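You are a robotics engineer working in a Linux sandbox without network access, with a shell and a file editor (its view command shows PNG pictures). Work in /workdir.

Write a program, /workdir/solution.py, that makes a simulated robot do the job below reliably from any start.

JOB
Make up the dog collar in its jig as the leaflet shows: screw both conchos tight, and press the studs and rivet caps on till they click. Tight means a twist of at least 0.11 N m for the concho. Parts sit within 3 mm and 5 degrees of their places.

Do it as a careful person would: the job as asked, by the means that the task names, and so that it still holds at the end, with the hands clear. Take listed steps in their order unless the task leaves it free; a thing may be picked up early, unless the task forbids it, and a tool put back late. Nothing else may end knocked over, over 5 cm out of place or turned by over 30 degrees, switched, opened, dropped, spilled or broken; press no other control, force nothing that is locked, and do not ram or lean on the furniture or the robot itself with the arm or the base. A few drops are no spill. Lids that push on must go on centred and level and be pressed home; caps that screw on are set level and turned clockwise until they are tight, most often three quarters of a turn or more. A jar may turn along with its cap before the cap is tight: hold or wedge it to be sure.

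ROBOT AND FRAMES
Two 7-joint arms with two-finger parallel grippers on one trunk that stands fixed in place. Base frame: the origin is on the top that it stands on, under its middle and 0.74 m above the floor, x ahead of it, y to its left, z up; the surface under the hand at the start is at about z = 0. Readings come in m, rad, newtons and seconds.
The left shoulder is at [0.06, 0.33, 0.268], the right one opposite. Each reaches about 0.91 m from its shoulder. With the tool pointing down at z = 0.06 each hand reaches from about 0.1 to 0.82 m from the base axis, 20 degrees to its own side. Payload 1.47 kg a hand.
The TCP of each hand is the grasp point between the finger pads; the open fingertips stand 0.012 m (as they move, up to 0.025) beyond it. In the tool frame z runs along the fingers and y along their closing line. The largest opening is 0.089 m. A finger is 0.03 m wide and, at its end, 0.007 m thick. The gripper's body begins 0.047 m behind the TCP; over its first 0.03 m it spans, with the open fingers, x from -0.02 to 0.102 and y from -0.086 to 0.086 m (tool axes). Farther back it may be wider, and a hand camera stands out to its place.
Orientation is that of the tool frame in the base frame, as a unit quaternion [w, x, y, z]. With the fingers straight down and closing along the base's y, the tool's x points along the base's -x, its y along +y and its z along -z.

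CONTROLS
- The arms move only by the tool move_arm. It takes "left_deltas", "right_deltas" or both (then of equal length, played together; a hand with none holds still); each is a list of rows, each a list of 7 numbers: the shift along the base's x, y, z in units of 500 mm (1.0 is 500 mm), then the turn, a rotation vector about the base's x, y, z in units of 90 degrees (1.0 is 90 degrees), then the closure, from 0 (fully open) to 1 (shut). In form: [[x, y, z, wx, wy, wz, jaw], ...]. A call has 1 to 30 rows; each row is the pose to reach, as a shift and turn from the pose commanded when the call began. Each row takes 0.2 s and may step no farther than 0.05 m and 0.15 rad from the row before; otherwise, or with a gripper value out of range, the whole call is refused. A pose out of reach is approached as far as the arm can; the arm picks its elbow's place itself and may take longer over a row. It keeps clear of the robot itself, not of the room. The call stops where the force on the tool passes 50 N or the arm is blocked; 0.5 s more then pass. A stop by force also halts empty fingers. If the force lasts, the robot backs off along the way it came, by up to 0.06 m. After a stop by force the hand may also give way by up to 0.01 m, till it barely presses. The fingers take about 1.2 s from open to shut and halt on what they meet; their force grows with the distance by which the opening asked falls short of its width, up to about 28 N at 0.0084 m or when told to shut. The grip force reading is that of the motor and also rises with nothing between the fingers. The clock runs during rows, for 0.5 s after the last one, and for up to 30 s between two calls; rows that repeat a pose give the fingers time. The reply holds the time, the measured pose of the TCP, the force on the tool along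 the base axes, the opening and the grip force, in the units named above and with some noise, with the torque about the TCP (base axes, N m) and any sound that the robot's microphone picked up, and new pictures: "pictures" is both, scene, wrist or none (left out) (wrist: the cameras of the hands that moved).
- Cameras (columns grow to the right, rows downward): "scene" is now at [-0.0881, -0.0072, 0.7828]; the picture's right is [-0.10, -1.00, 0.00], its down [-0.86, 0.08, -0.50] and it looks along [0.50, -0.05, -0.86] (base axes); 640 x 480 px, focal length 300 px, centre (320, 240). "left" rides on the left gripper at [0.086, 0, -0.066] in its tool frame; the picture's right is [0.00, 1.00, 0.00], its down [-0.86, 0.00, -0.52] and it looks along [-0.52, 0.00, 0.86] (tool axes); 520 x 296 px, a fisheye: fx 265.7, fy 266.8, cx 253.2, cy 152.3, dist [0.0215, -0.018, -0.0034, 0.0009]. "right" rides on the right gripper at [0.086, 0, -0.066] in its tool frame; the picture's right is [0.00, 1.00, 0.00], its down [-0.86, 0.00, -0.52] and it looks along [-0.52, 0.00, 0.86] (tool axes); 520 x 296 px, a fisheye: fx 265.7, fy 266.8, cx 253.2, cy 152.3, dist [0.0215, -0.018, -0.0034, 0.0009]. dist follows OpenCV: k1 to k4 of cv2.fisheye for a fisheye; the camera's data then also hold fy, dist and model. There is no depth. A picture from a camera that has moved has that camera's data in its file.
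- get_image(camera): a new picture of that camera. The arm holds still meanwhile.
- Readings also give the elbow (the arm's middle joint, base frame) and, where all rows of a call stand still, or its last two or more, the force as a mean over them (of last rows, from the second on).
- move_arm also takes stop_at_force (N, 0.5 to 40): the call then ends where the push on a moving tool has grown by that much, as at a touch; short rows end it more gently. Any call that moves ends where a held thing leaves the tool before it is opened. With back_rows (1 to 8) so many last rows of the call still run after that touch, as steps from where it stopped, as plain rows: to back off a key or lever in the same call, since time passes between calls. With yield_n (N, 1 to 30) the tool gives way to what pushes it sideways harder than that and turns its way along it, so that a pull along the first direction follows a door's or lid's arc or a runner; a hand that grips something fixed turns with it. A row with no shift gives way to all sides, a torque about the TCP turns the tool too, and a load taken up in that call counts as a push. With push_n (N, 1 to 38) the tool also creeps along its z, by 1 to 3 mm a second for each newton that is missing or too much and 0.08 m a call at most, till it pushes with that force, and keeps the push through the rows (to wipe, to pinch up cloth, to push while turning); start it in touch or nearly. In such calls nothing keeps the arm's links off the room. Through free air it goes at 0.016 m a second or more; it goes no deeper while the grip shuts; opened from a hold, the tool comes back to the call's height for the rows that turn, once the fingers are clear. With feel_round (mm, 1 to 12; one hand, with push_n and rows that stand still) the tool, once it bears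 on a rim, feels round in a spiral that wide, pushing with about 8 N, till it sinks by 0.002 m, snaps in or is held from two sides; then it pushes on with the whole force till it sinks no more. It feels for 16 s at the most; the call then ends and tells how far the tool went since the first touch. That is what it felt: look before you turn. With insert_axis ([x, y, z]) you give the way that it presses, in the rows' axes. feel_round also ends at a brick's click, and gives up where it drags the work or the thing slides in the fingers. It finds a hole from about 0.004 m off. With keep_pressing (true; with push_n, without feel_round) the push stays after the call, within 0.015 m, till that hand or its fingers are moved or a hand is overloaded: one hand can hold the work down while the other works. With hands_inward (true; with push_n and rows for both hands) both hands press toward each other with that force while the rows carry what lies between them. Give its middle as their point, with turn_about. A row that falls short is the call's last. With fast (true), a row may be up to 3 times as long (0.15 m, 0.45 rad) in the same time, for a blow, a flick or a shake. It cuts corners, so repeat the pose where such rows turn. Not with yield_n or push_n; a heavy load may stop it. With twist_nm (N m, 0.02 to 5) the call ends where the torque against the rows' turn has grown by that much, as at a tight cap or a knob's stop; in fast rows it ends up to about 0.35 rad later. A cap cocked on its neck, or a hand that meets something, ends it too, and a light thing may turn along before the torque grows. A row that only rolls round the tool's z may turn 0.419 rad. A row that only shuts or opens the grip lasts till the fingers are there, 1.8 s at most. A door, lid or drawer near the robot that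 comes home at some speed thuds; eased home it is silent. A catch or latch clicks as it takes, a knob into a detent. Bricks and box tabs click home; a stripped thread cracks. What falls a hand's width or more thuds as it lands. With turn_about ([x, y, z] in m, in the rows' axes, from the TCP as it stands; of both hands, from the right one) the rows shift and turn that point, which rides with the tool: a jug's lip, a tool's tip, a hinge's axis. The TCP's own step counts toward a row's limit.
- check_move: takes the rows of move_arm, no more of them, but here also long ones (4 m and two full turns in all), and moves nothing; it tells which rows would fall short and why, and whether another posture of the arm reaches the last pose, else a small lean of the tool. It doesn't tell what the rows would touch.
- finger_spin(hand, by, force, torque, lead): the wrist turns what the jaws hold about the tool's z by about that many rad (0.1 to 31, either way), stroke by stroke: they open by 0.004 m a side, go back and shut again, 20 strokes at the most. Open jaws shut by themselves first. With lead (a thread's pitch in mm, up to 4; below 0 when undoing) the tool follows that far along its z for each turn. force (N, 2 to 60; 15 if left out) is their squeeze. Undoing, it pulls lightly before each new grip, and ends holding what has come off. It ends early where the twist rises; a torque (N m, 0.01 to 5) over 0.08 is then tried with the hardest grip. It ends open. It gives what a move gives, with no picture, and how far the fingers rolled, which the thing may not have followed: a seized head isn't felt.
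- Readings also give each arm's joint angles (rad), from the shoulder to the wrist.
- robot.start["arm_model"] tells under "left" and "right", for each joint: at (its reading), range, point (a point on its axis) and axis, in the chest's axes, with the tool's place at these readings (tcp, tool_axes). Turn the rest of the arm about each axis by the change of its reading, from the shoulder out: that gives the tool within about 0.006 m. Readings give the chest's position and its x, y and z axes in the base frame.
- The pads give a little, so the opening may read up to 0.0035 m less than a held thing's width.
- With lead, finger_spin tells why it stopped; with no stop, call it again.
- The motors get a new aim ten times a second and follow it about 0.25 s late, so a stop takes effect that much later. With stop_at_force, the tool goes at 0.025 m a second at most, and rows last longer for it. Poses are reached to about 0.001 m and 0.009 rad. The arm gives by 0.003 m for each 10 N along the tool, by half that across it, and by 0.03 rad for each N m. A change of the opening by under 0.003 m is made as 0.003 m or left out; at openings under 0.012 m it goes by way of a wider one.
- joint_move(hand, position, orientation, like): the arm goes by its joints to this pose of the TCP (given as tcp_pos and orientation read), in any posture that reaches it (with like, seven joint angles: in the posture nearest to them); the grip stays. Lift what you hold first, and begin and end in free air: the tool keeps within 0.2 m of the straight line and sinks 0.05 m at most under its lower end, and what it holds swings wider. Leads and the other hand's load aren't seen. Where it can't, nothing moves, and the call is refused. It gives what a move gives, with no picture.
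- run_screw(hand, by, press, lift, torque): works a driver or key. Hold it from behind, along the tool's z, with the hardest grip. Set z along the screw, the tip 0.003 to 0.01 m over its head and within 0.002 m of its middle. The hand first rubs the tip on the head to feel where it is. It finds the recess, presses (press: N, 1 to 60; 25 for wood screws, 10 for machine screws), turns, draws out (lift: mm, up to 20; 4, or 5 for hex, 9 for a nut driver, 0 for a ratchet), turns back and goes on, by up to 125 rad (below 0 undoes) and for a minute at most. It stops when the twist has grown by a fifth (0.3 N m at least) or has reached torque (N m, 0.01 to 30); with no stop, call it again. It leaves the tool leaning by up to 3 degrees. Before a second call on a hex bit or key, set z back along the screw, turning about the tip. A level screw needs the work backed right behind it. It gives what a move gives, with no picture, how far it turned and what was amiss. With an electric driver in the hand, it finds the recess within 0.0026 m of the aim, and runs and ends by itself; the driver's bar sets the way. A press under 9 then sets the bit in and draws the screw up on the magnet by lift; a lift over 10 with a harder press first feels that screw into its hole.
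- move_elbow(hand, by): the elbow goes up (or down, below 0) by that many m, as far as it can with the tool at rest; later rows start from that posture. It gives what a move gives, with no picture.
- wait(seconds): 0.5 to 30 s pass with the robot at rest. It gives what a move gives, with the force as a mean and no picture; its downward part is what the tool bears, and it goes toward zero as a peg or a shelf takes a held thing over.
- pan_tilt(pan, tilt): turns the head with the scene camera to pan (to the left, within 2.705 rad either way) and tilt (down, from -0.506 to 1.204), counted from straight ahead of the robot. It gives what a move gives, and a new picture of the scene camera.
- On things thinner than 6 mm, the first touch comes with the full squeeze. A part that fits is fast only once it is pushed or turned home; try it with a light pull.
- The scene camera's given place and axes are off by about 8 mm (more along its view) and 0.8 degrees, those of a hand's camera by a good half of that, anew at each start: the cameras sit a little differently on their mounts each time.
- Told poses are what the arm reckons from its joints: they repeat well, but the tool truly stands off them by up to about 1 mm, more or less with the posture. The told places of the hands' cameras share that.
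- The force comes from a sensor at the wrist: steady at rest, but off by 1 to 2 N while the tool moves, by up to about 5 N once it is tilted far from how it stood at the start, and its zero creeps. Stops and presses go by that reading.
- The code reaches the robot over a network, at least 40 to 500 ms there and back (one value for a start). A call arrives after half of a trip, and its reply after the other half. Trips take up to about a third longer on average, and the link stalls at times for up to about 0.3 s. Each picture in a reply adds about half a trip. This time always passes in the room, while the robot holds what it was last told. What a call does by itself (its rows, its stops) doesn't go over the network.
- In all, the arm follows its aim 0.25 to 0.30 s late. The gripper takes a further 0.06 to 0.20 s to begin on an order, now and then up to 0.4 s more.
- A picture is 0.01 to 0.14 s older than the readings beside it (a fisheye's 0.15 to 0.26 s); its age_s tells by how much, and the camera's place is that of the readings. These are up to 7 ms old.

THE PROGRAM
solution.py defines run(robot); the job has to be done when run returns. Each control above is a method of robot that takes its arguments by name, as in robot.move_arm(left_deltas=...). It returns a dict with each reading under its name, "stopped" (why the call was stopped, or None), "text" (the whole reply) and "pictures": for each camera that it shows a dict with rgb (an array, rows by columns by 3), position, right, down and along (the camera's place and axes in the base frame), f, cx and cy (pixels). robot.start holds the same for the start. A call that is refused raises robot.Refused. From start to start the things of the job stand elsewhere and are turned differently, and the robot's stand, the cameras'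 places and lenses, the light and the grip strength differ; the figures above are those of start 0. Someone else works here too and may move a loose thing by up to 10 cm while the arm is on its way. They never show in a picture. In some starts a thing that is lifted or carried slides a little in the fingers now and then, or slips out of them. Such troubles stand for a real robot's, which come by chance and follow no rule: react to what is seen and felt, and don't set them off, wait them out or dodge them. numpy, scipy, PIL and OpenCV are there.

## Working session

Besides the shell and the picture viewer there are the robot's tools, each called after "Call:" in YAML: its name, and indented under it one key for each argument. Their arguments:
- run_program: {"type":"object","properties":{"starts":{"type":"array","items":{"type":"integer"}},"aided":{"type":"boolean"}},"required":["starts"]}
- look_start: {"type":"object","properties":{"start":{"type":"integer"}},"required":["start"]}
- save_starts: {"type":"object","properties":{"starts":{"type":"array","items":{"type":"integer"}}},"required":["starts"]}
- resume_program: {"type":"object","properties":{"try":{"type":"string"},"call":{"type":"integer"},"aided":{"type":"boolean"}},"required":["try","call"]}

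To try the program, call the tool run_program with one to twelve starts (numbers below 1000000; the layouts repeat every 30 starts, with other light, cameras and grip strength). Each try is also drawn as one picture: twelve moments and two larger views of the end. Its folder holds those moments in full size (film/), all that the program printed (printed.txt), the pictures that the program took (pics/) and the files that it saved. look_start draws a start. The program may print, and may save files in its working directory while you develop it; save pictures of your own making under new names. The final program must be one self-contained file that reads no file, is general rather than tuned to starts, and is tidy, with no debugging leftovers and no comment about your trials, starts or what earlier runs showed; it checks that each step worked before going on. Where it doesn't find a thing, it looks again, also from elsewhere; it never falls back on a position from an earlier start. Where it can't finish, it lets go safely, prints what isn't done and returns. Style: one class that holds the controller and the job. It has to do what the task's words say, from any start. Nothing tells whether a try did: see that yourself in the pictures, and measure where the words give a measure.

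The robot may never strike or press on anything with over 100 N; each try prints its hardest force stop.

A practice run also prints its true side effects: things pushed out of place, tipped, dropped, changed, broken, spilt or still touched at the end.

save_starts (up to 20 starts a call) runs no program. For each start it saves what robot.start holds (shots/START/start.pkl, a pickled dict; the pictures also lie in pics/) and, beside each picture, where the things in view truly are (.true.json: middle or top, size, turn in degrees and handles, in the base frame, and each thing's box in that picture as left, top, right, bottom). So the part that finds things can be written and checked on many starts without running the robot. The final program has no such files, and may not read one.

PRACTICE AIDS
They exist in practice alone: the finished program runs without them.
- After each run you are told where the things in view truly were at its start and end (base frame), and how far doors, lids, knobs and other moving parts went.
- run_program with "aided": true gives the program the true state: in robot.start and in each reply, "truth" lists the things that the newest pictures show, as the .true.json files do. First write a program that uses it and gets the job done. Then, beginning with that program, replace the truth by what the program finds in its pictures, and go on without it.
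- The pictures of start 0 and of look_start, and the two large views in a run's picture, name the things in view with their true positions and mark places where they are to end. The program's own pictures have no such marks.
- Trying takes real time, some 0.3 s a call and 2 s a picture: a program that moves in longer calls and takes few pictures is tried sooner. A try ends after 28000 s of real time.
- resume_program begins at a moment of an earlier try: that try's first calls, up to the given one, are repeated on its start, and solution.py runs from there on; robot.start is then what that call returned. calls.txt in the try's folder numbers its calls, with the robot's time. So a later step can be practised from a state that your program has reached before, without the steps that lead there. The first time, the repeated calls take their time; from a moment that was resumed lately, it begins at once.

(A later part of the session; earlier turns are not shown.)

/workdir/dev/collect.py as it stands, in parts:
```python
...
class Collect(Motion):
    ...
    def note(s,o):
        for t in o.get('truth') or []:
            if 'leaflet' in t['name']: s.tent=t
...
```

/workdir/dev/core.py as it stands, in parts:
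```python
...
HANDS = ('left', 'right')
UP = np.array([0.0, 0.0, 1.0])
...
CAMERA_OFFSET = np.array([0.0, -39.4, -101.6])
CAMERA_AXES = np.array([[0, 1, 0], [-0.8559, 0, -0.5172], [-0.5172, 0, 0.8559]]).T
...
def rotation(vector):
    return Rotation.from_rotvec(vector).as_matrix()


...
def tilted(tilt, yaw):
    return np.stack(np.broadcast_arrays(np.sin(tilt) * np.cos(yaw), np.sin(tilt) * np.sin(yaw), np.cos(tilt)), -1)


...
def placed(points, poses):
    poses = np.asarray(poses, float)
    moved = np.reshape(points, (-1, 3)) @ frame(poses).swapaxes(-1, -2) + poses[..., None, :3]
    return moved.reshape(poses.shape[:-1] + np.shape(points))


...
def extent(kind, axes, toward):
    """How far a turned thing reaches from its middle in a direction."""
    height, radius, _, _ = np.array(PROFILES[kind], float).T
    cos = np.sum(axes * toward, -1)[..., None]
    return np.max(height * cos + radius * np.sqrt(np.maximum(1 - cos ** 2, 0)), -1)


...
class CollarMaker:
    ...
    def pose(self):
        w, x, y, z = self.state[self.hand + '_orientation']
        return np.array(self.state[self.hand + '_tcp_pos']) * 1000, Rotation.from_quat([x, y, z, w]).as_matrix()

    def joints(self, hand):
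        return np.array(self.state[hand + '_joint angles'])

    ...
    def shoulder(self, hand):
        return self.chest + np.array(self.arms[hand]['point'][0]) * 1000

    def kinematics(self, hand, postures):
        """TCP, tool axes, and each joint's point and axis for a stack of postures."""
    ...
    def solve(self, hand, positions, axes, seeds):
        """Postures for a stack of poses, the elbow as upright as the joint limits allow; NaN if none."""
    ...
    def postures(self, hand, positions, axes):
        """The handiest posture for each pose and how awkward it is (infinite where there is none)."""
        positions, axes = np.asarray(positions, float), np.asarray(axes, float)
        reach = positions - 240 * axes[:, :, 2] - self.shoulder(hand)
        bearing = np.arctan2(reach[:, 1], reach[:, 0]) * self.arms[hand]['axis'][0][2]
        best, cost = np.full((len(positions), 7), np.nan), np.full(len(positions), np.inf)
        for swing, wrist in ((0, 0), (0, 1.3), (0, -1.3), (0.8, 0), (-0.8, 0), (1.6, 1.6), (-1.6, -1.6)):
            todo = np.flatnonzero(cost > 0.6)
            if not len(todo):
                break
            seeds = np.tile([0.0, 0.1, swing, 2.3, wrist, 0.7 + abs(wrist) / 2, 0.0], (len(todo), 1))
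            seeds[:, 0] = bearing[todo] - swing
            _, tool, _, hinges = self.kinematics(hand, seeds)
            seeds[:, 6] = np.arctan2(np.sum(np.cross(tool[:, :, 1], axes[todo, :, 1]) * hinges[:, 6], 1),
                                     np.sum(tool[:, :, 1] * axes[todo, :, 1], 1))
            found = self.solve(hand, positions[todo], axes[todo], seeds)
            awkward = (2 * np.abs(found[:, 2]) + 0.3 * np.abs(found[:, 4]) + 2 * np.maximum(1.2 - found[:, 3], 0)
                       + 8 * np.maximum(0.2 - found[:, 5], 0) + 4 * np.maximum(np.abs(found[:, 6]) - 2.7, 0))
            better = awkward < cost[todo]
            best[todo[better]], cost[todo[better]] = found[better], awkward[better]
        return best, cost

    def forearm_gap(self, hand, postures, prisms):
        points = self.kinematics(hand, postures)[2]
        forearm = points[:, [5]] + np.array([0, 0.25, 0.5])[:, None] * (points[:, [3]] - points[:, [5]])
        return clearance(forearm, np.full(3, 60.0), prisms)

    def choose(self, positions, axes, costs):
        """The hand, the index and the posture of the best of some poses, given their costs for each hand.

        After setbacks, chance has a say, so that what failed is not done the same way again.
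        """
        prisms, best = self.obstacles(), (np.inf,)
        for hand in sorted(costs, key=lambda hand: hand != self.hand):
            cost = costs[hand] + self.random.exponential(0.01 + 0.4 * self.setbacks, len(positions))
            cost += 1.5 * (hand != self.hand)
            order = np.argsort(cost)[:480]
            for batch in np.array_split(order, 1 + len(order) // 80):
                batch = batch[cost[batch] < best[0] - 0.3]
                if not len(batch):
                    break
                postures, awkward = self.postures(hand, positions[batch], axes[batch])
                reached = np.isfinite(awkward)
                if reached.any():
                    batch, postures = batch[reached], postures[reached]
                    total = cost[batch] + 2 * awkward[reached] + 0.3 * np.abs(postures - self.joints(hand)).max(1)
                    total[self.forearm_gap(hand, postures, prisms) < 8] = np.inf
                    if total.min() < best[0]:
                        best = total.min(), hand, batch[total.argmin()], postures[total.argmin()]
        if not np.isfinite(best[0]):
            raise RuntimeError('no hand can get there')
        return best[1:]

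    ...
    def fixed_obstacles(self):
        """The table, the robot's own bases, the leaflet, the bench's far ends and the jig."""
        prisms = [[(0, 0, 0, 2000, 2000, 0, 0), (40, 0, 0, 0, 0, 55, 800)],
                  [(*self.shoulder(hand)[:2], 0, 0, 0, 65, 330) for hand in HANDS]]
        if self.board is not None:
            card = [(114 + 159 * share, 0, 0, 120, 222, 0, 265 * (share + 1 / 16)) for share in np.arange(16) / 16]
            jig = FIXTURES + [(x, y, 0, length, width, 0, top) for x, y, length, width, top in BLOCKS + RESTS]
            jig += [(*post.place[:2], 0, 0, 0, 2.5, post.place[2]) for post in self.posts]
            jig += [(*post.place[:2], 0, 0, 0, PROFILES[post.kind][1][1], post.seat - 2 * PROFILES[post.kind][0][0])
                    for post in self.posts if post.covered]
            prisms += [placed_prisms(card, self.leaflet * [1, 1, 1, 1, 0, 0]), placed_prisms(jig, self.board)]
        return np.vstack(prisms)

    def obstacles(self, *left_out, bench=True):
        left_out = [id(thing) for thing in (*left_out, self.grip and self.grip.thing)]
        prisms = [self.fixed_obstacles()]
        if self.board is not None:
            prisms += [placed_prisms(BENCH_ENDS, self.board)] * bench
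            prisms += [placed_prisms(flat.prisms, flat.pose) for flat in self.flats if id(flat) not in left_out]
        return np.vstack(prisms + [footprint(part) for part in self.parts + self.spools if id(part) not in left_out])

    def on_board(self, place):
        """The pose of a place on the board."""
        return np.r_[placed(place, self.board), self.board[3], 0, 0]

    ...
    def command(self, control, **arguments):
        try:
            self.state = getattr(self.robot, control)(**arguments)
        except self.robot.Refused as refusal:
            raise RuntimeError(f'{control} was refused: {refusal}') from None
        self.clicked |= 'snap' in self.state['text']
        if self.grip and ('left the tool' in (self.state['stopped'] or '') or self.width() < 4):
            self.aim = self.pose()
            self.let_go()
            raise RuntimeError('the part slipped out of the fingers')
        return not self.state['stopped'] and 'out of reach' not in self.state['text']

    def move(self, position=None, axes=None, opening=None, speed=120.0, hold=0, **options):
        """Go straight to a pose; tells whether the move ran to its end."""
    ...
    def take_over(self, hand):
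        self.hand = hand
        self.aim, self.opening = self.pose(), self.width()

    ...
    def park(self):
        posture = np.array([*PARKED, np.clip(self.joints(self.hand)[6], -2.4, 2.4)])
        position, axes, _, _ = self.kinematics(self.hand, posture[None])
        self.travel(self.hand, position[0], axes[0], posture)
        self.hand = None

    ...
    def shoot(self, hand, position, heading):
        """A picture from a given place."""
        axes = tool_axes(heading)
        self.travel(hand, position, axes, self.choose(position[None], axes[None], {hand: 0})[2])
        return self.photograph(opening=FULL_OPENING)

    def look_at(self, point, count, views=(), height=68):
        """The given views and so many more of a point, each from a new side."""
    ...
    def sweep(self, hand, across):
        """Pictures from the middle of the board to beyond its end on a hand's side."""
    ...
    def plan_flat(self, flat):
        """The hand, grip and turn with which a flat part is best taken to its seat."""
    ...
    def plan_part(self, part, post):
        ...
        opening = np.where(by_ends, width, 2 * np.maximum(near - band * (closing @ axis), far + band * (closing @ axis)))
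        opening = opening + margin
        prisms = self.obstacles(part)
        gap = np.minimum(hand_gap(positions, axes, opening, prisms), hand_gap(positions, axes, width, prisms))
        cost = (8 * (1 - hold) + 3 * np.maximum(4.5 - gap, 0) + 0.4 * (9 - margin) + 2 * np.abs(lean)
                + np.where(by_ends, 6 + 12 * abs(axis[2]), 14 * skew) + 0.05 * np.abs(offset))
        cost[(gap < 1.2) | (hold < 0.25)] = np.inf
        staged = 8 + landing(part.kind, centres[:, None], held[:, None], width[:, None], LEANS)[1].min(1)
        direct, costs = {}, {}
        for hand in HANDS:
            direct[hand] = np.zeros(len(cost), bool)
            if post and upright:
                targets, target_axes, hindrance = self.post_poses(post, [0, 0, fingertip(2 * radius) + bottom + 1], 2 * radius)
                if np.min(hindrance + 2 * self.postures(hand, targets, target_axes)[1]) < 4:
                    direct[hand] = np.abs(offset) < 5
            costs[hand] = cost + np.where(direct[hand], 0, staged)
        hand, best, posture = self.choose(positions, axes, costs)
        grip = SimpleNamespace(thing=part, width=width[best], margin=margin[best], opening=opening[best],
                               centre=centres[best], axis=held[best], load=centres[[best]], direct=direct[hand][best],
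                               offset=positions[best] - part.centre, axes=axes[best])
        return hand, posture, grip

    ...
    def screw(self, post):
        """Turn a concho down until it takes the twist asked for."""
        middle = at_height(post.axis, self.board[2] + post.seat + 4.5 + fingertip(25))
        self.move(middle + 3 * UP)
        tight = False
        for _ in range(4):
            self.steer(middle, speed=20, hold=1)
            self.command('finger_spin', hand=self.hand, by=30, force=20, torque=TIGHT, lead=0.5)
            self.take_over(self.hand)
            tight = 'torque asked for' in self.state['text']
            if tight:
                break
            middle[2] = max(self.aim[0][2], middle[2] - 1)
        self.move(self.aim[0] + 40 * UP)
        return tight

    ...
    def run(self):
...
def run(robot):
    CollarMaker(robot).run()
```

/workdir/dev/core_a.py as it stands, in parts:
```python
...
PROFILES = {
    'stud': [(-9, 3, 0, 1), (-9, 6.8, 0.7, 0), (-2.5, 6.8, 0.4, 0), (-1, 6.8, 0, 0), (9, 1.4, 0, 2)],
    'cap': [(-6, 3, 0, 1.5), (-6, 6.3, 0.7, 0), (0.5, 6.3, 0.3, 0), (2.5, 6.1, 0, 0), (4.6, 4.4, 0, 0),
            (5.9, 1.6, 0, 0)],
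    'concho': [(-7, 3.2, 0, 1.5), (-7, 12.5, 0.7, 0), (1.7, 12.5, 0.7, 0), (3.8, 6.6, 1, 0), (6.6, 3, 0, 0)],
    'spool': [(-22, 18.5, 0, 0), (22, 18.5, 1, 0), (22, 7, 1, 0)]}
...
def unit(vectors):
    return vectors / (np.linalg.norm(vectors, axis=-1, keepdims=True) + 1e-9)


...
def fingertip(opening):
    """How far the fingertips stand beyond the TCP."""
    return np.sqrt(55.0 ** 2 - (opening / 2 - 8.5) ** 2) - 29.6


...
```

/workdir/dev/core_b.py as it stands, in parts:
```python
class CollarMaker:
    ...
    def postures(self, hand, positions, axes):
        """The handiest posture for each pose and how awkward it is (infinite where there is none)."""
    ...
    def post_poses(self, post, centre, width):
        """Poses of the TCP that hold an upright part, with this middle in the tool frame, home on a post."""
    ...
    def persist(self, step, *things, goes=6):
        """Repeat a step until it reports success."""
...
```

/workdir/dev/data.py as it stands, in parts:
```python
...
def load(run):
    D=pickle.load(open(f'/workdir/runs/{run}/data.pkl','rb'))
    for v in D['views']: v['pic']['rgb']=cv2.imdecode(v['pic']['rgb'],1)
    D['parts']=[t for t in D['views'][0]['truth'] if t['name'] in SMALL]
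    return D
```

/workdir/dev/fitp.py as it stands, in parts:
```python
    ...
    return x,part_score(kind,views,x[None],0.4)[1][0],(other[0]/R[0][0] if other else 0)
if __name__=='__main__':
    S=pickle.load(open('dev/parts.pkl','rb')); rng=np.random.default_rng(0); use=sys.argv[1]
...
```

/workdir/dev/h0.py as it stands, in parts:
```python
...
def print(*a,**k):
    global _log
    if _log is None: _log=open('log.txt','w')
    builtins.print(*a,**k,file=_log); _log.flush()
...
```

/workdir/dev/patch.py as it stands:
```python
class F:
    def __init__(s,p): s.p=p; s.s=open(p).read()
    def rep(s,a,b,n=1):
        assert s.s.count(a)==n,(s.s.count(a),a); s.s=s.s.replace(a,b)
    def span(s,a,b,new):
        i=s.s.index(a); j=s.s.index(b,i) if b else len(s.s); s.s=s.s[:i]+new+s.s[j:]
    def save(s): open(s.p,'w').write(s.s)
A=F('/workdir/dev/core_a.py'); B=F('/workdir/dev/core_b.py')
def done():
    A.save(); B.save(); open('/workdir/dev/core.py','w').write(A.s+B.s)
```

```bash
cd /workdir && OMP_NUM_THREADS=1 python3 -c "
import pickle,numpy as np
L=pickle.load(open('dev/layouts.pkl','rb'))
print(type(L),len(L)); k=list(L)[0] if isinstance(L,dict) else 0
for t in L[k]: print({a:b for a,b in t.items() if a not in('box',)})
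s=pickle.load(open('shots/0/start.pkl','rb')); print(s.keys()); print(s['text'][:600])
"; ls shots; cat dev/data.py; head -30 runs/013_start33/calls.txt
```

```text
<class 'dict'> 30
{'name': 'tan face strap', 'centre': [0.363, -0.055, 0.024], 'size': [0.4, 0.033, 0.004], 'yaw': -90.0, 'tilt': 0, 'foot_top_z': [0.022, 0.026]}
{'name': 'brass collar plate', 'centre': [0.288, 0.02, 0.022], 'size': [0.072, 0.022, 0.002], 'yaw': -90.0, 'tilt': 0, 'foot_top_z': [0.021, 0.023]}
{'name': 'red rosette', 'centre': [0.288, -0.155, 0.023], 'size': [0.036, 0.036, 0.003], 'yaw': -90.0, 'tilt': 0, 'foot_top_z': [0.021, 0.024]}
{'name': 'red rosette', 'centre': [0.288, -0.215, 0.023], 'size': [0.036, 0.036, 0.003], 'yaw': -90.0, 'tilt': 0, 'foot_top_z': [0.021, 0.024]}
{'name': 'lead ring tab', 'centre': [0.361, 0.207, 0.036], 'size': [0.04, 0.028, 0.03], 'yaw': -90.0, 'tilt': 0, 'foot_top_z': [0.021, 0.051]}
{'name': 'rivet cap', 'centre': [0.412, -0.116, 0.006], 'size': [0.013, 0.013, 0.012], 'yaw': 85.0, 'tilt': 0, 'foot_top_z': [0.0, 0.012]}
{'name': 'rivet cap', 'centre': [0.32, 0.012, 0.018], 'size': [0.013, 0.013, 0.012], 'yaw': 167.0, 'tilt': 0, 'foot_top_z': [0.012, 0.024]}
{'name': 'concho', 'centre': [0.412, 0.069, 0.007], 'size': [0.025, 0.025, 0.014], 'yaw': -167.0, 'tilt': 0, 'foot_top_z': [0.0, 0.014]}
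{'name': 'concho', 'centre': [0.393, -0.396, 0.013], 'size': [0.025, 0.025, 0.014], 'yaw': 108.0, 'tilt': 38, 'foot_top_z': [-0.003, 0.028]}
{'name': 'cone stud', 'centre': [0.365, 0.292, 0.006], 'size': [0.014, 0.014, 0.018], 'yaw': 19.0, 'tilt': 119, 'foot_top_z': [-0.007, 0.019]}
{'name': 'cone stud', 'centre': [0.321, 0.04, 0.019], 'size': [0.014, 0.014, 0.018], 'yaw': -9.0, 'tilt': 90, 'foot_top_z': [0.012, 0.026]}
{'name': 'cone stud', 'centre': [0.317, 0.109, 0.019], 'size': [0.014, 0.014, 0.018], 'yaw': 178.0, 'tilt': 90, 'foot_top_z': [0.012, 0.026]}
{'name': 'cone stud', 'centre': [0.408, -0.35, 0.007], 'size': [0.014, 0.014, 0.018], 'yaw': 123.0, 'tilt': 90, 'foot_top_z': [0.0, 0.014]}
{'name': 'cone stud', 'centre': [0.391, -0.294, 0.019], 'size': [0.014, 0.014, 0.018], 'yaw': 97.0, 'tilt': 90, 'foot_top_z': [0.012, 0.026]}
{'name': 'cone stud', 'centre': [0.325, -0.267, 0.019], 'size': [0.014, 0.014, 0.018], 'yaw': -73.0, 'tilt': 90, 'foot_top_z': [0.012, 0.026]}
{'name': 'collar leaflet', 'centre': [0.565, 0.056, 0.133], 'size': [0.42, 0.159, 0.265], 'yaw': -89.0, 'tilt': 0, 'foot_top_z': [0.0, 0.265]}
dict_keys(['stopped', 'text', 'time', 'left_tcp_pos', 'left_orientation', 'left_wrist_force', 'left_torque', 'left_width', 'left_gripper_force', 'left_joint angles', 'left_elbow', 'right_tcp_pos', 'right_orientation', 'right_wrist_force', 'right_torque', 'right_width', 'right_gripper_force', 'right_joint angles', 'right_elbow', 'chest position', 'chest axes', 'head pan, tilt', 'pictures', 'arm_model'])
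time: 0.0
left_tcp_pos: [0.4814, 0.1159, 0.2799]
left_orientation: [0.0, 0.0, 1.0, 0.0]
left_wrist_force: [0.0, 0.0, 0.0]
left_torque: [0.0, 0.0, 0.0]
left_width: 0.0888
left_gripper_force: 0.1
left_joint angles: [0.332, -0.017, 0.138, 1.911, 0.003, 1.248, -2.674]
left_elbow: [0.1021, 0.3082, 0.5619]
right_tcp_pos: [0.398, -0.237, 0.3022]
right_orientation: [0.0, 0.001, 1.0, 0.0]
right_wrist_force: [0.0, 0.0, 0.0]
right_torque: [0.0, 0.0, 0.0]
right_width: 0.0888
right_gripper_force: 0.1
right_joint angles: [1.325, -0.691, -0.782, 2.224, -0.469, 1.461, -2.414]
right_elbow: [0.058, -0.4922, 0.5
0
1
10
11
12
13
14
15
16
17
18
19
2
20
21
22
23
24
25
26
27
28
29
3
4
5
6
7
8
9
import sys,pickle,glob; sys.path.insert(0,'/workdir/dev')
import numpy as np,cv2
np.set_printoptions(precision=2,suppress=True,linewidth=200)
SMALL=('rivet cap','concho','cone stud')
def load(run):
    D=pickle.load(open(f'/workdir/runs/{run}/data.pkl','rb'))
    for v in D['views']: v['pic']['rgb']=cv2.imdecode(v['pic']['rgb'],1)
    D['parts']=[t for t in D['views'][0]['truth'] if t['name'] in SMALL]
    return D
1 1.1 s move_arm
2 2.9 s move_arm
3 5.8 s joint_move
4 9.1 s joint_move
5 10.8 s pan_tilt
6 14.2 s joint_move
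7 16.1 s move_arm
8 17.8 s move_arm
9 19.3 s move_arm
10 20.7 s move_arm
11 23.8 s joint_move
```

View /workdir/runs/013_start33/film.png

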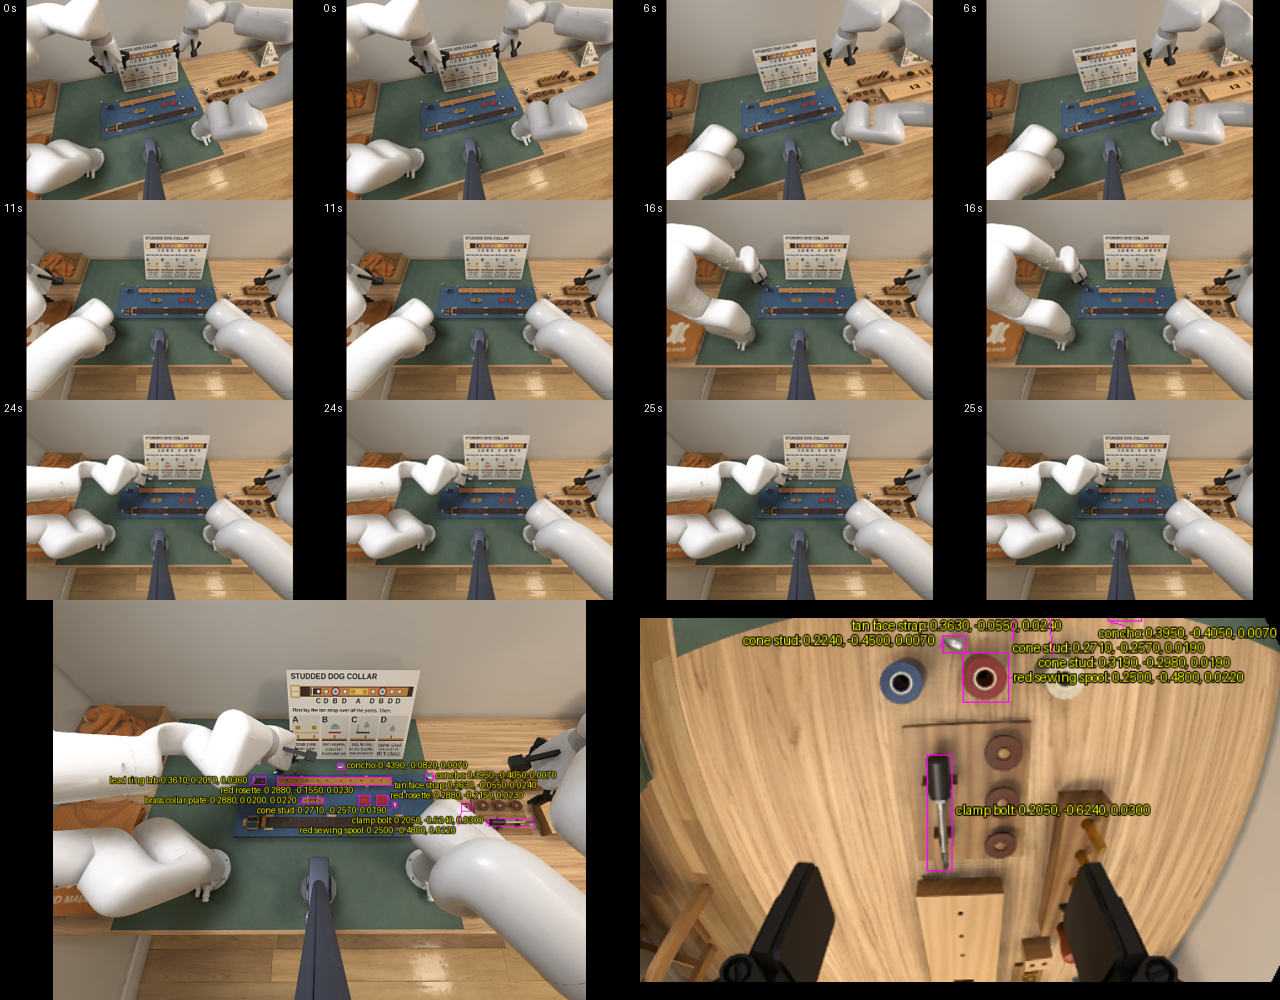

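```bash
cd /workdir && cat > dev/dry.py <<'EOF'
"""dev only: kinematic dry run of the planners with true places"""
import sys,pickle,time,traceback; sys.path.insert(0,'/workdir/dev')
import numpy as np, core
from core import *
np.set_printoptions(precision=2,suppress=True,linewidth=200)
KIND={'rivet cap':'cap','concho':'concho','cone stud':'stud'}
L=pickle.load(open('/workdir/dev/layouts.pkl','rb'))
class Bot:
    class Refused(Exception): pass
    def __init__(s,n):
        s.start=pickle.load(open(f'/workdir/shots/{n}/start.pkl','rb')); s.st=dict(s.start); s.calls=0; s.pics=0; s.t=0; s.warn=[]
    def put(s,hand,q):
        p,R,_,_=s.m.kinematics(hand,q[None]); x,y,z,w=Rotation.from_matrix(R[0]).as_quat()
        s.st[hand+'_tcp_pos']=p[0]/1000; s.st[hand+'_orientation']=[w,x,y,z]; s.st[hand+'_joint angles']=q
    def out(s,text=''):
        s.calls+=1; s.st['text']=text; s.st['stopped']=None; return dict(s.st)
    def joint_move(s,hand,position,orientation,like):
        s.t+=1+np.abs(np.array(like)-s.st[hand+'_joint angles']).max(); s.put(hand,np.array(like)); return s.out()
    def move_arm(s,left_deltas=None,right_deltas=None,**kw):
        hand='left' if left_deltas else 'right'; rows=np.array(left_deltas or right_deltas); assert len(rows)<=30
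        st=np.diff(np.vstack([np.zeros(7),rows]),axis=0)
        assert np.linalg.norm(st[:,:3],axis=1).max()*500<=50.01 and np.linalg.norm(st[:,3:6],axis=1).max()*np.pi/2<=0.15,rows
        assert np.isfinite(rows).all()
        q=np.array(s.st[hand+'_joint angles']); p,R,_,_=s.m.kinematics(hand,q[None]); r=rows[-1]; s.t+=0.2*len(rows)+0.8
        s.pics+='pictures' in kw
        q2=s.m.solve(hand,p+r[:3]*500,rotation(r[3:6]*np.pi/2)@R,[q])[0]
        w=(1-r[6])*89
        s.st[hand+'_width']=max(w,s.m.between)/1000
        if np.isnan(q2).any():
            s.warn.append(('reach',hand,p[0].round(),(r[:3]*500).round())); return s.out('out of reach')
        s.put(hand,q2); return s.out('snap' if 'push_n' in kw else '')
    def finger_spin(s,**kw): return s.out('torque asked for')
core.fit_drawings=lambda m,v,g,sp:(np.array(g,float),1.5)
core.climb=lambda sc,start,*a:np.array(start,float)
core.part_match=lambda k,v,p,*a:(np.ones(len(p)),np.ones(len(p)))
class Dry(CollarMaker):
    between=0
    def photograph(s,position=None,opening=None):
        s.move(position,opening=opening,hold=1,pictures='wrist'); p,R=s.pose()
        return SimpleNamespace(tcp=p,tool=R,origin=p+R@CAMERA_AXES@CAMERA_OFFSET)
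    def survey(s):
        for hand in HANDS:
            s.take_over(hand); x,y,z=s.aim[0]; s.move([min(x,330),y,max(z,330)],speed=200)
        for hand in HANDS: s.take_over(hand); s.park()
        T=L[s.n]; g=lambda nm:[t for t in T if nm in t['name']]
        s.board=np.r_[np.array(g('strap')[0]['centre'][:2])*1000-[83,0],0,0,0,0]
        t=g('leaflet')[0]; s.leaflet=np.r_[np.array(t['centre'][:2])*1000,0,np.radians(t['yaw']+90),0,0]
        s.leaflet[:2]-=79.5*np.array([np.cos(s.leaflet[3]),np.sin(s.leaflet[3])])
        for f in s.flats: f.pose=s.on_board(f.rack)
        for hand in HANDS:
            side=np.sign(s.shoulder(hand)[1]); position=placed([25,20*side,150],s.board); x,y,_=position-s.shoulder(hand)
            [s.shoot(hand,position,np.arctan2(y,x)+side*turn) for turn in (2.4,0.8,-0.8,-2.4)]; s.sweep(hand,70)
        rnd=np.random.default_rng(s.n+s.seed)
        for t in T:
            if t['name'] in KIND:
                ax=tilted(np.radians(t['tilt']),np.radians(t['yaw']) if not s.seed else rnd.uniform(0,7)); k=KIND[t['name']]; c=np.array(t['centre'])*1000
                s.parts.append(SimpleNamespace(kind=k,centre=c,axis=ax,quality=1,doubt=0))
            if 'spool' in t['name']: s.spools.append(SimpleNamespace(kind='spool',centre=np.array(t['centre'])*1000,axis=UP))
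        return True
    def examine(s,part): s.look_at(part.centre,3); return part
    def register(s,views): pass
    def find_flat(s,f): return s.look_at(f.pose[:3],2)
    def close_on(s,p,a,w):
        s.between=w; super().close_on(p,a,w)
    def let_go(s):
        g=s.grip; s.between=0; super().let_go()
        if hasattr(g.thing,'kind'):
            p=g.thing; t=np.degrees(np.arccos(p.axis[2]))
            if any(p is q for q in s.parts):
                s.note.append(f'{p.kind}:{s.t0:.0f}>{t:.0f}')
                p.axis=UP if t<32 else tilted(np.pi/2,np.arctan2(p.axis[1],p.axis[0])); p.centre[2]=12+extent(p.kind,p.axis,-UP)
        else: g.thing.pose[2]=g.thing.seat[2]
    def take_part(s,part,post):
        s.t0=np.degrees(np.arccos(part.axis[2])); s.cur=part
        try: super().take_part(part,post)
        except RuntimeError as e: raise RuntimeError(f'{e} take {part.kind} {(part.centre-s.board[:3]).round()} tilt {s.t0:.0f}')
    def press(s,post): s.clicked=False; s.robot.st['stopped']=1; super().press(post); return True
    def next_part(s,kind):
        assert any(p.kind==kind for p in s.parts); return super().next_part(kind)
    def take_stock(s,*a): pass
if __name__=='__main__':
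    for n in map(int,sys.argv[2:]):
        b=Bot(n); m=b.m=Dry(b); m.n=n; m.seed=int(sys.argv[1]); m.note=[]; t=time.time()
        for h in HANDS: b.put(h,np.array(b.st[h+'_joint angles']))
        m.state=dict(b.st)
        print('==',n,flush=True)
        try: m.run()
        except Exception: traceback.print_exc()
        print(f'  calls {b.calls} pics {b.pics} sim {b.t:.0f}s cpu {time.time()-t:.0f}s',' '.join(m.note),b.warn,flush=True)
EOF
OMP_NUM_THREADS=1 timeout 550 python3 dev/dry.py 0 1
```

```text
== 1
Setback: no hand can get there.
Setback: no hand can get there.
Setback: no hand can get there.
Setback: no hand can get there.
Setback: no hand can get there.
Setback: no hand can get there.
Setback: no hand can get there.
Setback: no hand can get there.
Setback: no hand can get there.
Setback: no hand can get there.
Setback: no hand can get there.
Setback: no hand can get there.
Setback: no hand can get there.
Setback: no hand can get there.
Setback: no hand can get there.
Setback: no hand can get there.
Setback: no hand can get there.
Setback: no hand can get there.
Setback: no hand can get there.
Setback: no hand can get there.
Setback: no hand can get there.
Setback: no hand can get there.
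Setback: no hand can get there.
Setback: no hand can get there.
Setback: no hand can get there.
Setback: no hand can get there.
Setback: no hand can get there.
Setback: no hand can get there.
Setback: no hand can get there.
Setback: no hand can get there.
Setback: no hand can get there.
Setback: no hand can get there.
Setback: no hand can get there.
Setback: no hand can get there.
Setback: no hand can get there.
Setback: no hand can get there.
Setback: no hand can get there.
Setback: no hand can get there.
Setback: no hand can get there.
Setback: no hand can get there.
Setback: no hand can get there.
Setback: no hand can get there.
Setback: no hand can get there.
Setback: no hand can get there.
Not done: tab, stud on post 1, stud on post 9, stud on post 10.
  calls 1135 pics 247 sim 1727s cpu 95s concho:0>0 concho:0>0 concho:0>0 concho:0>0 concho:0>0 concho:0>0 concho:0>0 concho:0>0 concho:0>0 concho:0>0 concho:0>0 stud:90>12 stud:90>22 stud:92>24 stud:90>22 stud:0>0 stud:0>0 stud:0>0 stud:0>0 stud:0>0 stud:0>0 stud:0>0 stud:0>0 stud:0>0 stud:0>0 stud:0>0 stud:0>0 stud:0>0 stud:0>0 stud:0>0 stud:0>0 stud:0>0 stud:0>0 stud:0>0 stud:0>0 stud:0>0 stud:0>0 stud:0>0 stud:0>0 stud:0>0 stud:0>0 stud:0>0 []/workdir/dev/core.py:828: RuntimeWarning: invalid value encountered in multiply
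  alike = np.max([sights @ unit(view.origin - point) for view in views] + [0.7 + 0 * base], 0)
```

```bash
cd /workdir/dev && cat > /tmp/p.py <<'EOF'
from patch import *
B.rep("""            alike = np.max([sights @ unit(view.origin - point) for view in views] + [0.7 + 0 * base], 0)
""","""            alike = np.max([sights @ unit(view.origin - point) for view in views] + [np.full(len(base), 0.7)], 0)
""")
done()
s=open('dry.py').read()
s=s.replace("if __name__==","""    def persist(s,step,*things,goes=6):
        def st(*a):
            try: return step(*a)
            except RuntimeError as e:
                print('   ',[f.name for f in traceback.extract_tb(e.__traceback__)][1:],[getattr(x,'name','') for x in a]); raise
        return super().persist(st,*things,goes=min(goes,4))
if __name__==""")
open('dry.py','w').write(s)
EOF
PYTHONPATH=. python3 /tmp/p.py; cat > /tmp/q.py <<'EOF'
from dry import *
n=1
b=Bot(n); m=b.m=Dry(b); m.n=n; m.seed=0; m.note=[]
for h in HANDS: b.put(h,np.array(b.st[h+'_joint angles']))
m.state=dict(b.st); m.survey(); print(m.board,m.leaflet)
m.parts=[]
for f in m.flats[:2]: f.pose=m.on_board(f.seat)
for post in m.posts:
    r=PROFILES[post.kind][1][1]; bottom=PROFILES[post.kind][0][0]
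    T,A,H=m.post_poses(post,[0,0,fingertip(2*r)+bottom+1],2*r)
    print(post.name,T[0],H.round(1)); 
    for h in HANDS: print('  ',h,m.postures(h,T,A)[1].round(1))
EOF
OMP_NUM_THREADS=1 PYTHONPATH=. python3 /tmp/q.py
```

```text
Traceback (most recent call last):
  File "/tmp/q.py", line 1, in <module>
    from dry import *
  File "/workdir/dev/dry.py", line 3, in <module>
    import numpy as np, core
  File "/workdir/dev/core.py", line 4, in <module>
    import cv2
ModuleNotFoundError: No module named 'cv2'
```

```bash
cd /workdir/dev && echo $PYTHONPATH; cat > /workdir/dev/py <<'EOF'
#!/bin/bash
cd /workdir/dev; OMP_NUM_THREADS=1 OPENBLAS_NUM_THREADS=1 PYTHONPATH=/workdir/dev:$PYTHONPATH exec python3 "$@"
EOF
chmod +x py; ./py /tmp/q.py
```

```text
[280. -55.   0.   0.   0.   0.] [503.55 -67.23   0.    -0.03   0.     0.  ]
stud on post 1 [210.   123.    51.37] [2.  1.9 1.7 1.4 1.  0.5 0.  0.5 1.  1.4 1.7 1.9 2.  1.9 1.7 1.4 1.  0.5 0.  0.5 1.  1.4 1.7 1.9]
   left [0.  0.  0.  0.  0.  0.  0.  0.3 1.4 1.1 0.1 0.  0.  0.  0.  0.  0.  0.  0.  0.  0.  0.  0.  0. ]
   right [0.  0.  0.  0.  0.  0.  0.  0.  0.  0.  0.  0.  0.  0.  0.  0.  0.9 1.7 0.5 0.  0.  0.  0.  0. ]
stud on post 2 [210.    91.    47.37] [2.  1.9 1.7 1.4 1.  0.5 0.  0.5 1.  1.4 1.7 1.9 2.  1.9 1.7 1.4 1.  0.5 0.  0.5 1.  1.4 1.7 1.9]
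   left [0.  0.  0.  0.  0.  0.  0.  0.6 1.9 0.9 0.  0.  0.  0.  0.  0.  0.  0.  0.  0.  0.  0.  0.  0. ]
   right [0.  0.  0.  0.  0.  0.  0.  0.  0.  0.  0.  0.  0.  0.  0.  0.  1.1 1.7 0.4 0.  0.  0.  0.  0. ]
concho on post 3 [210.    53.    50.25] [2.  1.9 1.7 1.4 1.  0.5 0.  0.5 1.  1.4 1.7 1.9 2.  1.9 1.7 1.4 1.  0.5 0.  0.5 1.  1.4 1.7 1.9]
   left [0.  0.  0.  0.  0.  0.  0.  0.8 2.4 0.6 0.  0.  0.  0.  0.  0.  0.  0.  0.  0.  0.  0.  0.  0. ]
   right [0.  0.  0.  0.  0.  0.  0.  0.  0.  0.  0.  0.  0.  0.  0.  0.1 1.4 1.8 0.3 0.  0.  0.  0.  0. ]
stud on post 4 [210.    15.    47.37] [3.1 inf inf inf inf 1.6 0.  1.6 inf inf inf inf 3.1 inf inf inf inf 1.6 0.  1.6 inf inf inf inf]
   left [0.  0.  0.  0.  0.  0.  0.  1.3 3.6 0.4 0.  0.  0.  0.  0.  0.  0.  0.  0.  0.  0.  0.  0.  0. ]
   right [0.  0.  0.  0.  0.  0.  0.  0.  0.  0.  0.  0.  0.  0.  0.  0.3 2.5 1.9 0.1 0.  0.  0.  0.  0. ]
cap on post 5 [210.   -19.    49.36] [2.  1.9 1.7 1.4 1.  0.5 0.  0.5 1.  1.4 1.7 1.9 2.  1.9 1.7 1.4 1.  0.5 0.  0.5 1.  1.4 1.7 1.9]
   left [0.  0.  0.  0.  0.  0.  0.1 2.  2.4 0.2 0.  0.  0.  0.  0.  0.  0.  0.  0.  0.  0.  0.  0.  0. ]
   right [0.  0.  0.  0.  0.  0.  0.  0.  0.  0.  0.  0.  0.  0.  0.  0.4 3.2 1.  0.  0.  0.  0.  0.  0. ]
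cap on post 6 [210.   -67.    49.36] [2.  1.9 1.7 1.4 1.  0.5 0.  0.5 1.  1.4 1.7 1.9 2.  1.9 1.7 1.4 1.  0.5 0.  0.5 1.  1.4 1.7 1.9]
   left [0.  0.  0.  0.  0.  0.  0.3 1.7 1.2 0.1 0.  0.  0.  0.  0.  0.  0.  0.  0.  0.  0.  0.  0.  0. ]
   right [0.  0.  0.  0.  0.  0.  0.  0.  0.  0.  0.  0.  0.  0.  0.  0.7 2.3 0.7 0.  0.  0.  0.  0.  0. ]
stud on post 7 [ 210.   -101.     47.37] [3.1 inf inf inf inf 1.6 0.  1.6 inf inf inf inf 3.1 inf inf inf inf 1.6 0.  1.6 inf inf inf inf]
   left [0.  0.  0.  0.  0.  0.  0.4 1.7 1.  0.  0.  0.  0.  0.  0.  0.  0.  0.  0.  0.  0.  0.  0.  0. ]
   right [0.  0.  0.  0.  0.  0.  0.  0.  0.  0.  0.  0.  0.  0.  0.  0.9 1.7 0.5 0.  0.  0.  0.  0.  0. ]
concho on post 8 [ 210.   -139.     50.25] [2.  1.9 1.7 1.4 1.  0.5 0.  0.5 1.  1.4 1.7 1.9 2.  1.9 1.7 1.4 1.  0.5 0.  0.5 1.  1.4 1.7 1.9]
   left [0.  0.  0.  0.  0.  0.  0.5 1.7 0.9 0.  0.  0.  0.  0.  0.  0.  0.  0.  0.  0.  0.  0.  0.  0. ]
   right [0.  0.  0.  0.  0.  0.  0.  0.  0.  0.  0.  0.  0.  0.  0.2 1.3 1.2 0.2 0.  0.  0.  0.  0.  0. ]
stud on post 9 [ 210.   -177.     47.37] [2.  1.9 1.7 1.4 1.  0.5 0.  0.5 1.  1.4 1.7 1.9 2.  1.9 1.7 1.4 1.  0.5 0.  0.5 1.  1.4 1.7 1.9]
   left [0.  0.  0.  0.  0.  0.  0.6 1.8 0.8 0.  0.  0.  0.  0.  0.  0.  0.  0.  0.  0.  0.  0.  0.  0. ]
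   right [0.  0.  0.  0.  0.  0.  0.  0.  0.  0.  0.  0.  0.  0.  0.7 1.7 0.8 0.  0.  0.  0.  0.  0.  0. ]
stud on post 10 [ 210.   -209.     47.37] [2.  1.9 1.7 1.4 1.  0.5 0.  0.5 1.  1.4 1.7 1.9 2.  1.9 1.7 1.4 1.  0.5 0.  0.5 1.  1.4 1.7 1.9]
   left [0.  0.  0.  0.  0.  0.  0.7 1.8 0.8 0.  0.  0.  0.  0.  0.  0.  0.  0.  0.  0.  0.  0.  0.  0. ]
   right [2.3 2.3 2.3 2.3 2.3 2.3 2.3 2.3 2.3 2.3 2.3 2.3 2.3 2.3 2.3 2.3 2.3 2.3 2.3 2.3 2.3 2.3 2.3 2.3]
```

```bash
cd /workdir/dev && cat > /tmp/p.py <<'EOF'
s=open('dry.py').read()
s=s.replace("s.note.append(f'{p.kind}:{s.t0:.0f}>{t:.0f}')","s.note.append(f'{s.hand[0]}{p.kind}:{s.t0:.0f}>{t:.0f}'+(str(p.centre[:2].round()) if s.t0<1 else ''))")
open('dry.py','w').write(s)
EOF
./py /tmp/p.py; ./py dry.py 0 1
```

```text
== 1
    ['fasten', 'put_on', 'choose'] ['concho on post 8']
Setback: no hand can get there.
    ['fasten', 'put_on', 'choose'] ['concho on post 8']
Setback: no hand can get there.
    ['fasten', 'put_on', 'choose'] ['concho on post 8']
Setback: no hand can get there.
    ['fasten', 'put_on', 'choose'] ['concho on post 8']
Setback: no hand can get there.
    ['lay', 'take_flat', 'plan_flat', 'choose'] ['tab']
Setback: no hand can get there.
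    ['lay', 'take_flat', 'plan_flat', 'choose'] ['tab']
Setback: no hand can get there.
    ['lay', 'take_flat', 'plan_flat', 'choose'] ['tab']
Setback: no hand can get there.
    ['lay', 'take_flat', 'plan_flat', 'choose'] ['tab']
Setback: no hand can get there.
    ['fasten', 'put_on', 'choose'] ['stud on post 9']
Setback: no hand can get there.
    ['fasten', 'put_on', 'choose'] ['stud on post 9']
Setback: no hand can get there.
    ['fasten', 'put_on', 'choose'] ['stud on post 9']
Setback: no hand can get there.
    ['fasten', 'put_on', 'choose'] ['stud on post 10']
Setback: no hand can get there.
    ['fasten', 'put_on', 'choose'] ['stud on post 10']
Setback: no hand can get there.
    ['fasten', 'put_on', 'choose'] ['stud on post 10']
Setback: no hand can get there.
    ['fasten', 'put_on', 'choose'] ['stud on post 10']
Setback: no hand can get there.
Not done: tab, stud on post 1, concho on post 8, stud on post 9, stud on post 10.
  calls 564 pics 130 sim 881s cpu 41s lconcho:0>0[315. -79.] lconcho:0>0[303. -63.] lconcho:0>0[327. -63.] lconcho:0>0[327. -63.] lstud:90>24 lstud:90>22 rstud:92>24 lstud:90>22 lstud:0>0[ 375. -111.] lstud:0>0[ 375. -127.] lstud:0>0[ 363. -127.] lstud:0>0[363. -95.] lstud:0>0[ 363. -111.] lstud:0>0[ 375. -127.] lstud:0>0[ 351. -127.] []
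```

```bash
cd /workdir && ls runs/013_start33/pics runs/012_start30/pics | head -20; cat runs/013_start33/pics/*scene*.json | head -40
```

```text
runs/012_start30/pics:
000_left.json
000_left.png
000_right.json
000_right.png
000_scene.json
000_scene.png
006_scene.json
006_scene.png
009_right.json
009_right.png
011_right.json
011_right.png
014_right.json
014_right.png
017_right.json
017_right.png
019_right.json
019_right.png
022_right.json
{"position": [-0.0902, -0.0182, 0.7827], "right": [-0.2511, -0.9679, 0.0], "down": [-0.837, 0.2172, -0.5022], "along": [0.4861, -0.1261, -0.8647], "f": 300.6, "cx": 320.0, "cy": 240.0, "age_s": 0.046}{"position": [-0.0922, 0.0, 0.7788], "right": [-0.0002, -1.0, 0.0], "down": [-0.8917, 0.0002, -0.4527], "along": [0.4527, -0.0001, -0.8917], "f": 300.6, "cx": 320.0, "cy": 240.0, "age_s": 0.037}
```

View /workdir/start0/pics/000_scene.png

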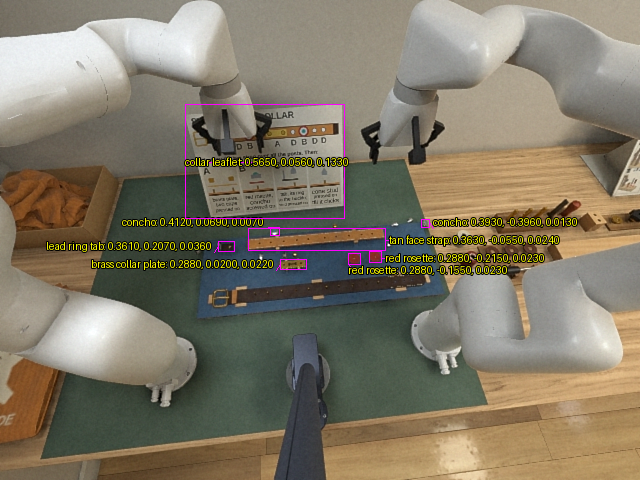

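```bash
cd /workdir/dev && cat > /tmp/p.py <<'EOF'
from patch import *
B.rep("(40, 0, 0, 0, 0, 55, 800)","(10, 0, 0, 0, 0, 38, 800)")
B.rep('''        best, cost = np.full((len(positions), 7), np.nan), np.full(len(positions), np.inf)
''','''        best, cost = np.full((len(positions), 7), np.nan), np.full(len(positions), np.inf)
        prisms = self.obstacles()
''')
B.rep('''            better = awkward < cost[todo]
''','''            better = awkward < cost[todo]
            if better.any():
                better[better] = self.forearm_gap(hand, found[better], prisms) > 8
''')
B.span("        prisms, best = self.obstacles(), (np.inf,)","        if not np.isfinite(best[0])",'''        best = (np.inf,)
        for hand in sorted(costs, key=lambda hand: hand != self.hand):
            cost = costs[hand] + self.random.exponential(0.01 + 0.4 * self.setbacks, len(positions))
            cost += 1.5 * (hand != self.hand)
            order = np.argsort(cost)[:480]
            for batch in np.array_split(order, 1 + len(order) // 80):
                batch = batch[cost[batch] < best[0] - 0.3]
                if not len(batch):
                    break
                postures, awkward = self.postures(hand, positions[batch], axes[batch])
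                total = cost[batch] + 2 * awkward + 0.3 * np.abs(np.nan_to_num(postures) - self.joints(hand)).max(1)
                if total.min() < best[0]:
                    best = total.min(), hand, batch[total.argmin()], postures[total.argmin()]
''')
B.span("        direct, costs = {}, {}","        hand, best, posture = self.choose(positions, axes, costs)",'''        targets, target_axes, hindrance = self.post_poses(post, [0, 0, fingertip(2 * radius) + bottom + 1], 2 * radius)
        delivery = {hand: np.min(hindrance + 2 * self.postures(hand, targets, target_axes)[1]) for hand in HANDS}
        staged += min(*delivery.values(), 20)
        direct = {hand: upright & (np.abs(offset) < 5) & (delivery[hand] < staged) for hand in HANDS}
        costs = {hand: cost + np.where(direct[hand], delivery[hand], staged) for hand in HANDS}
''')
done()
EOF
./py /tmp/p.py; cat > /tmp/q.py <<'EOF'
from dry import *
n=1
b=Bot(n); m=b.m=Dry(b); m.n=n; m.seed=0; m.note=[]
for h in HANDS: b.put(h,np.array(b.st[h+'_joint angles']))
m.state=dict(b.st); m.survey(); print(m.board,m.leaflet)
print([(p.kind,(p.centre-m.board[:3]).round()) for p in m.parts])
for f in m.flats[:2]: f.pose=m.on_board(f.seat)
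flat=m.flats[2]; print(flat.name)
import core
o=core.hand_gap
def hg(*a):
    r=o(*a); print(r.round(1)); return r
core.hand_gap=hg
m.plan_flat(flat)
EOF
./py /tmp/q.py
```

```text
[280. -55.   0.   0.   0.   0.] [503.55 -67.23   0.    -0.03   0.     0.  ]
[('cap', array([161., 148.,   6.])), ('cap', array([ 25., 168.,  18.])), ('concho', array([ 145., -132.,    7.])), ('concho', array([ -14., -259.,   19.])), ('stud', array([ 95., 309.,  19.])), ('stud', array([148.,   6.,   7.])), ('stud', array([153., -82.,   7.])), ('stud', array([ -22., -202.,   19.])), ('stud', array([  -1., -322.,   19.])), ('stud', array([ -60., -320.,   19.]))]
tab
[4.5 2.5 4.5 2.5 4.5 2.5 4.5 2.5 4.5 2.5 4.5 2.5]
[0. 0. 0. 0. 0. 0. 0. 0. 0. 0. 0. 0.]
[7.6 7.6 7.6 7.6 7.6 7.6 7.6 7.6 7.6 7.6 7.6 7.6]Traceback (most recent call last):
  File "/tmp/q.py", line 14, in <module>
    m.plan_flat(flat)
    ~~~~~~~~~~~^^^^^^
  File "/workdir/dev/core.py", line 1061, in plan_flat
    hand, best, posture = self.choose(positions, axes, {
                          ~~~~~~~~~~~^^^^^^^^^^^^^^^^^^^
        hand: cost + 2 * self.postures(hand, targets, seat_axes)[1] for hand in HANDS})
        ^^^^^^^^^^^^^^^^^^^^^^^^^^^^^^^^^^^^^^^^^^^^^^^^^^^^^^^^^^^^^^^^^^^^^^^^^^^^^^^
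  File "/workdir/dev/core.py", line 677, in choose
    raise RuntimeError('no hand can get there')
RuntimeError: no hand can get there
```

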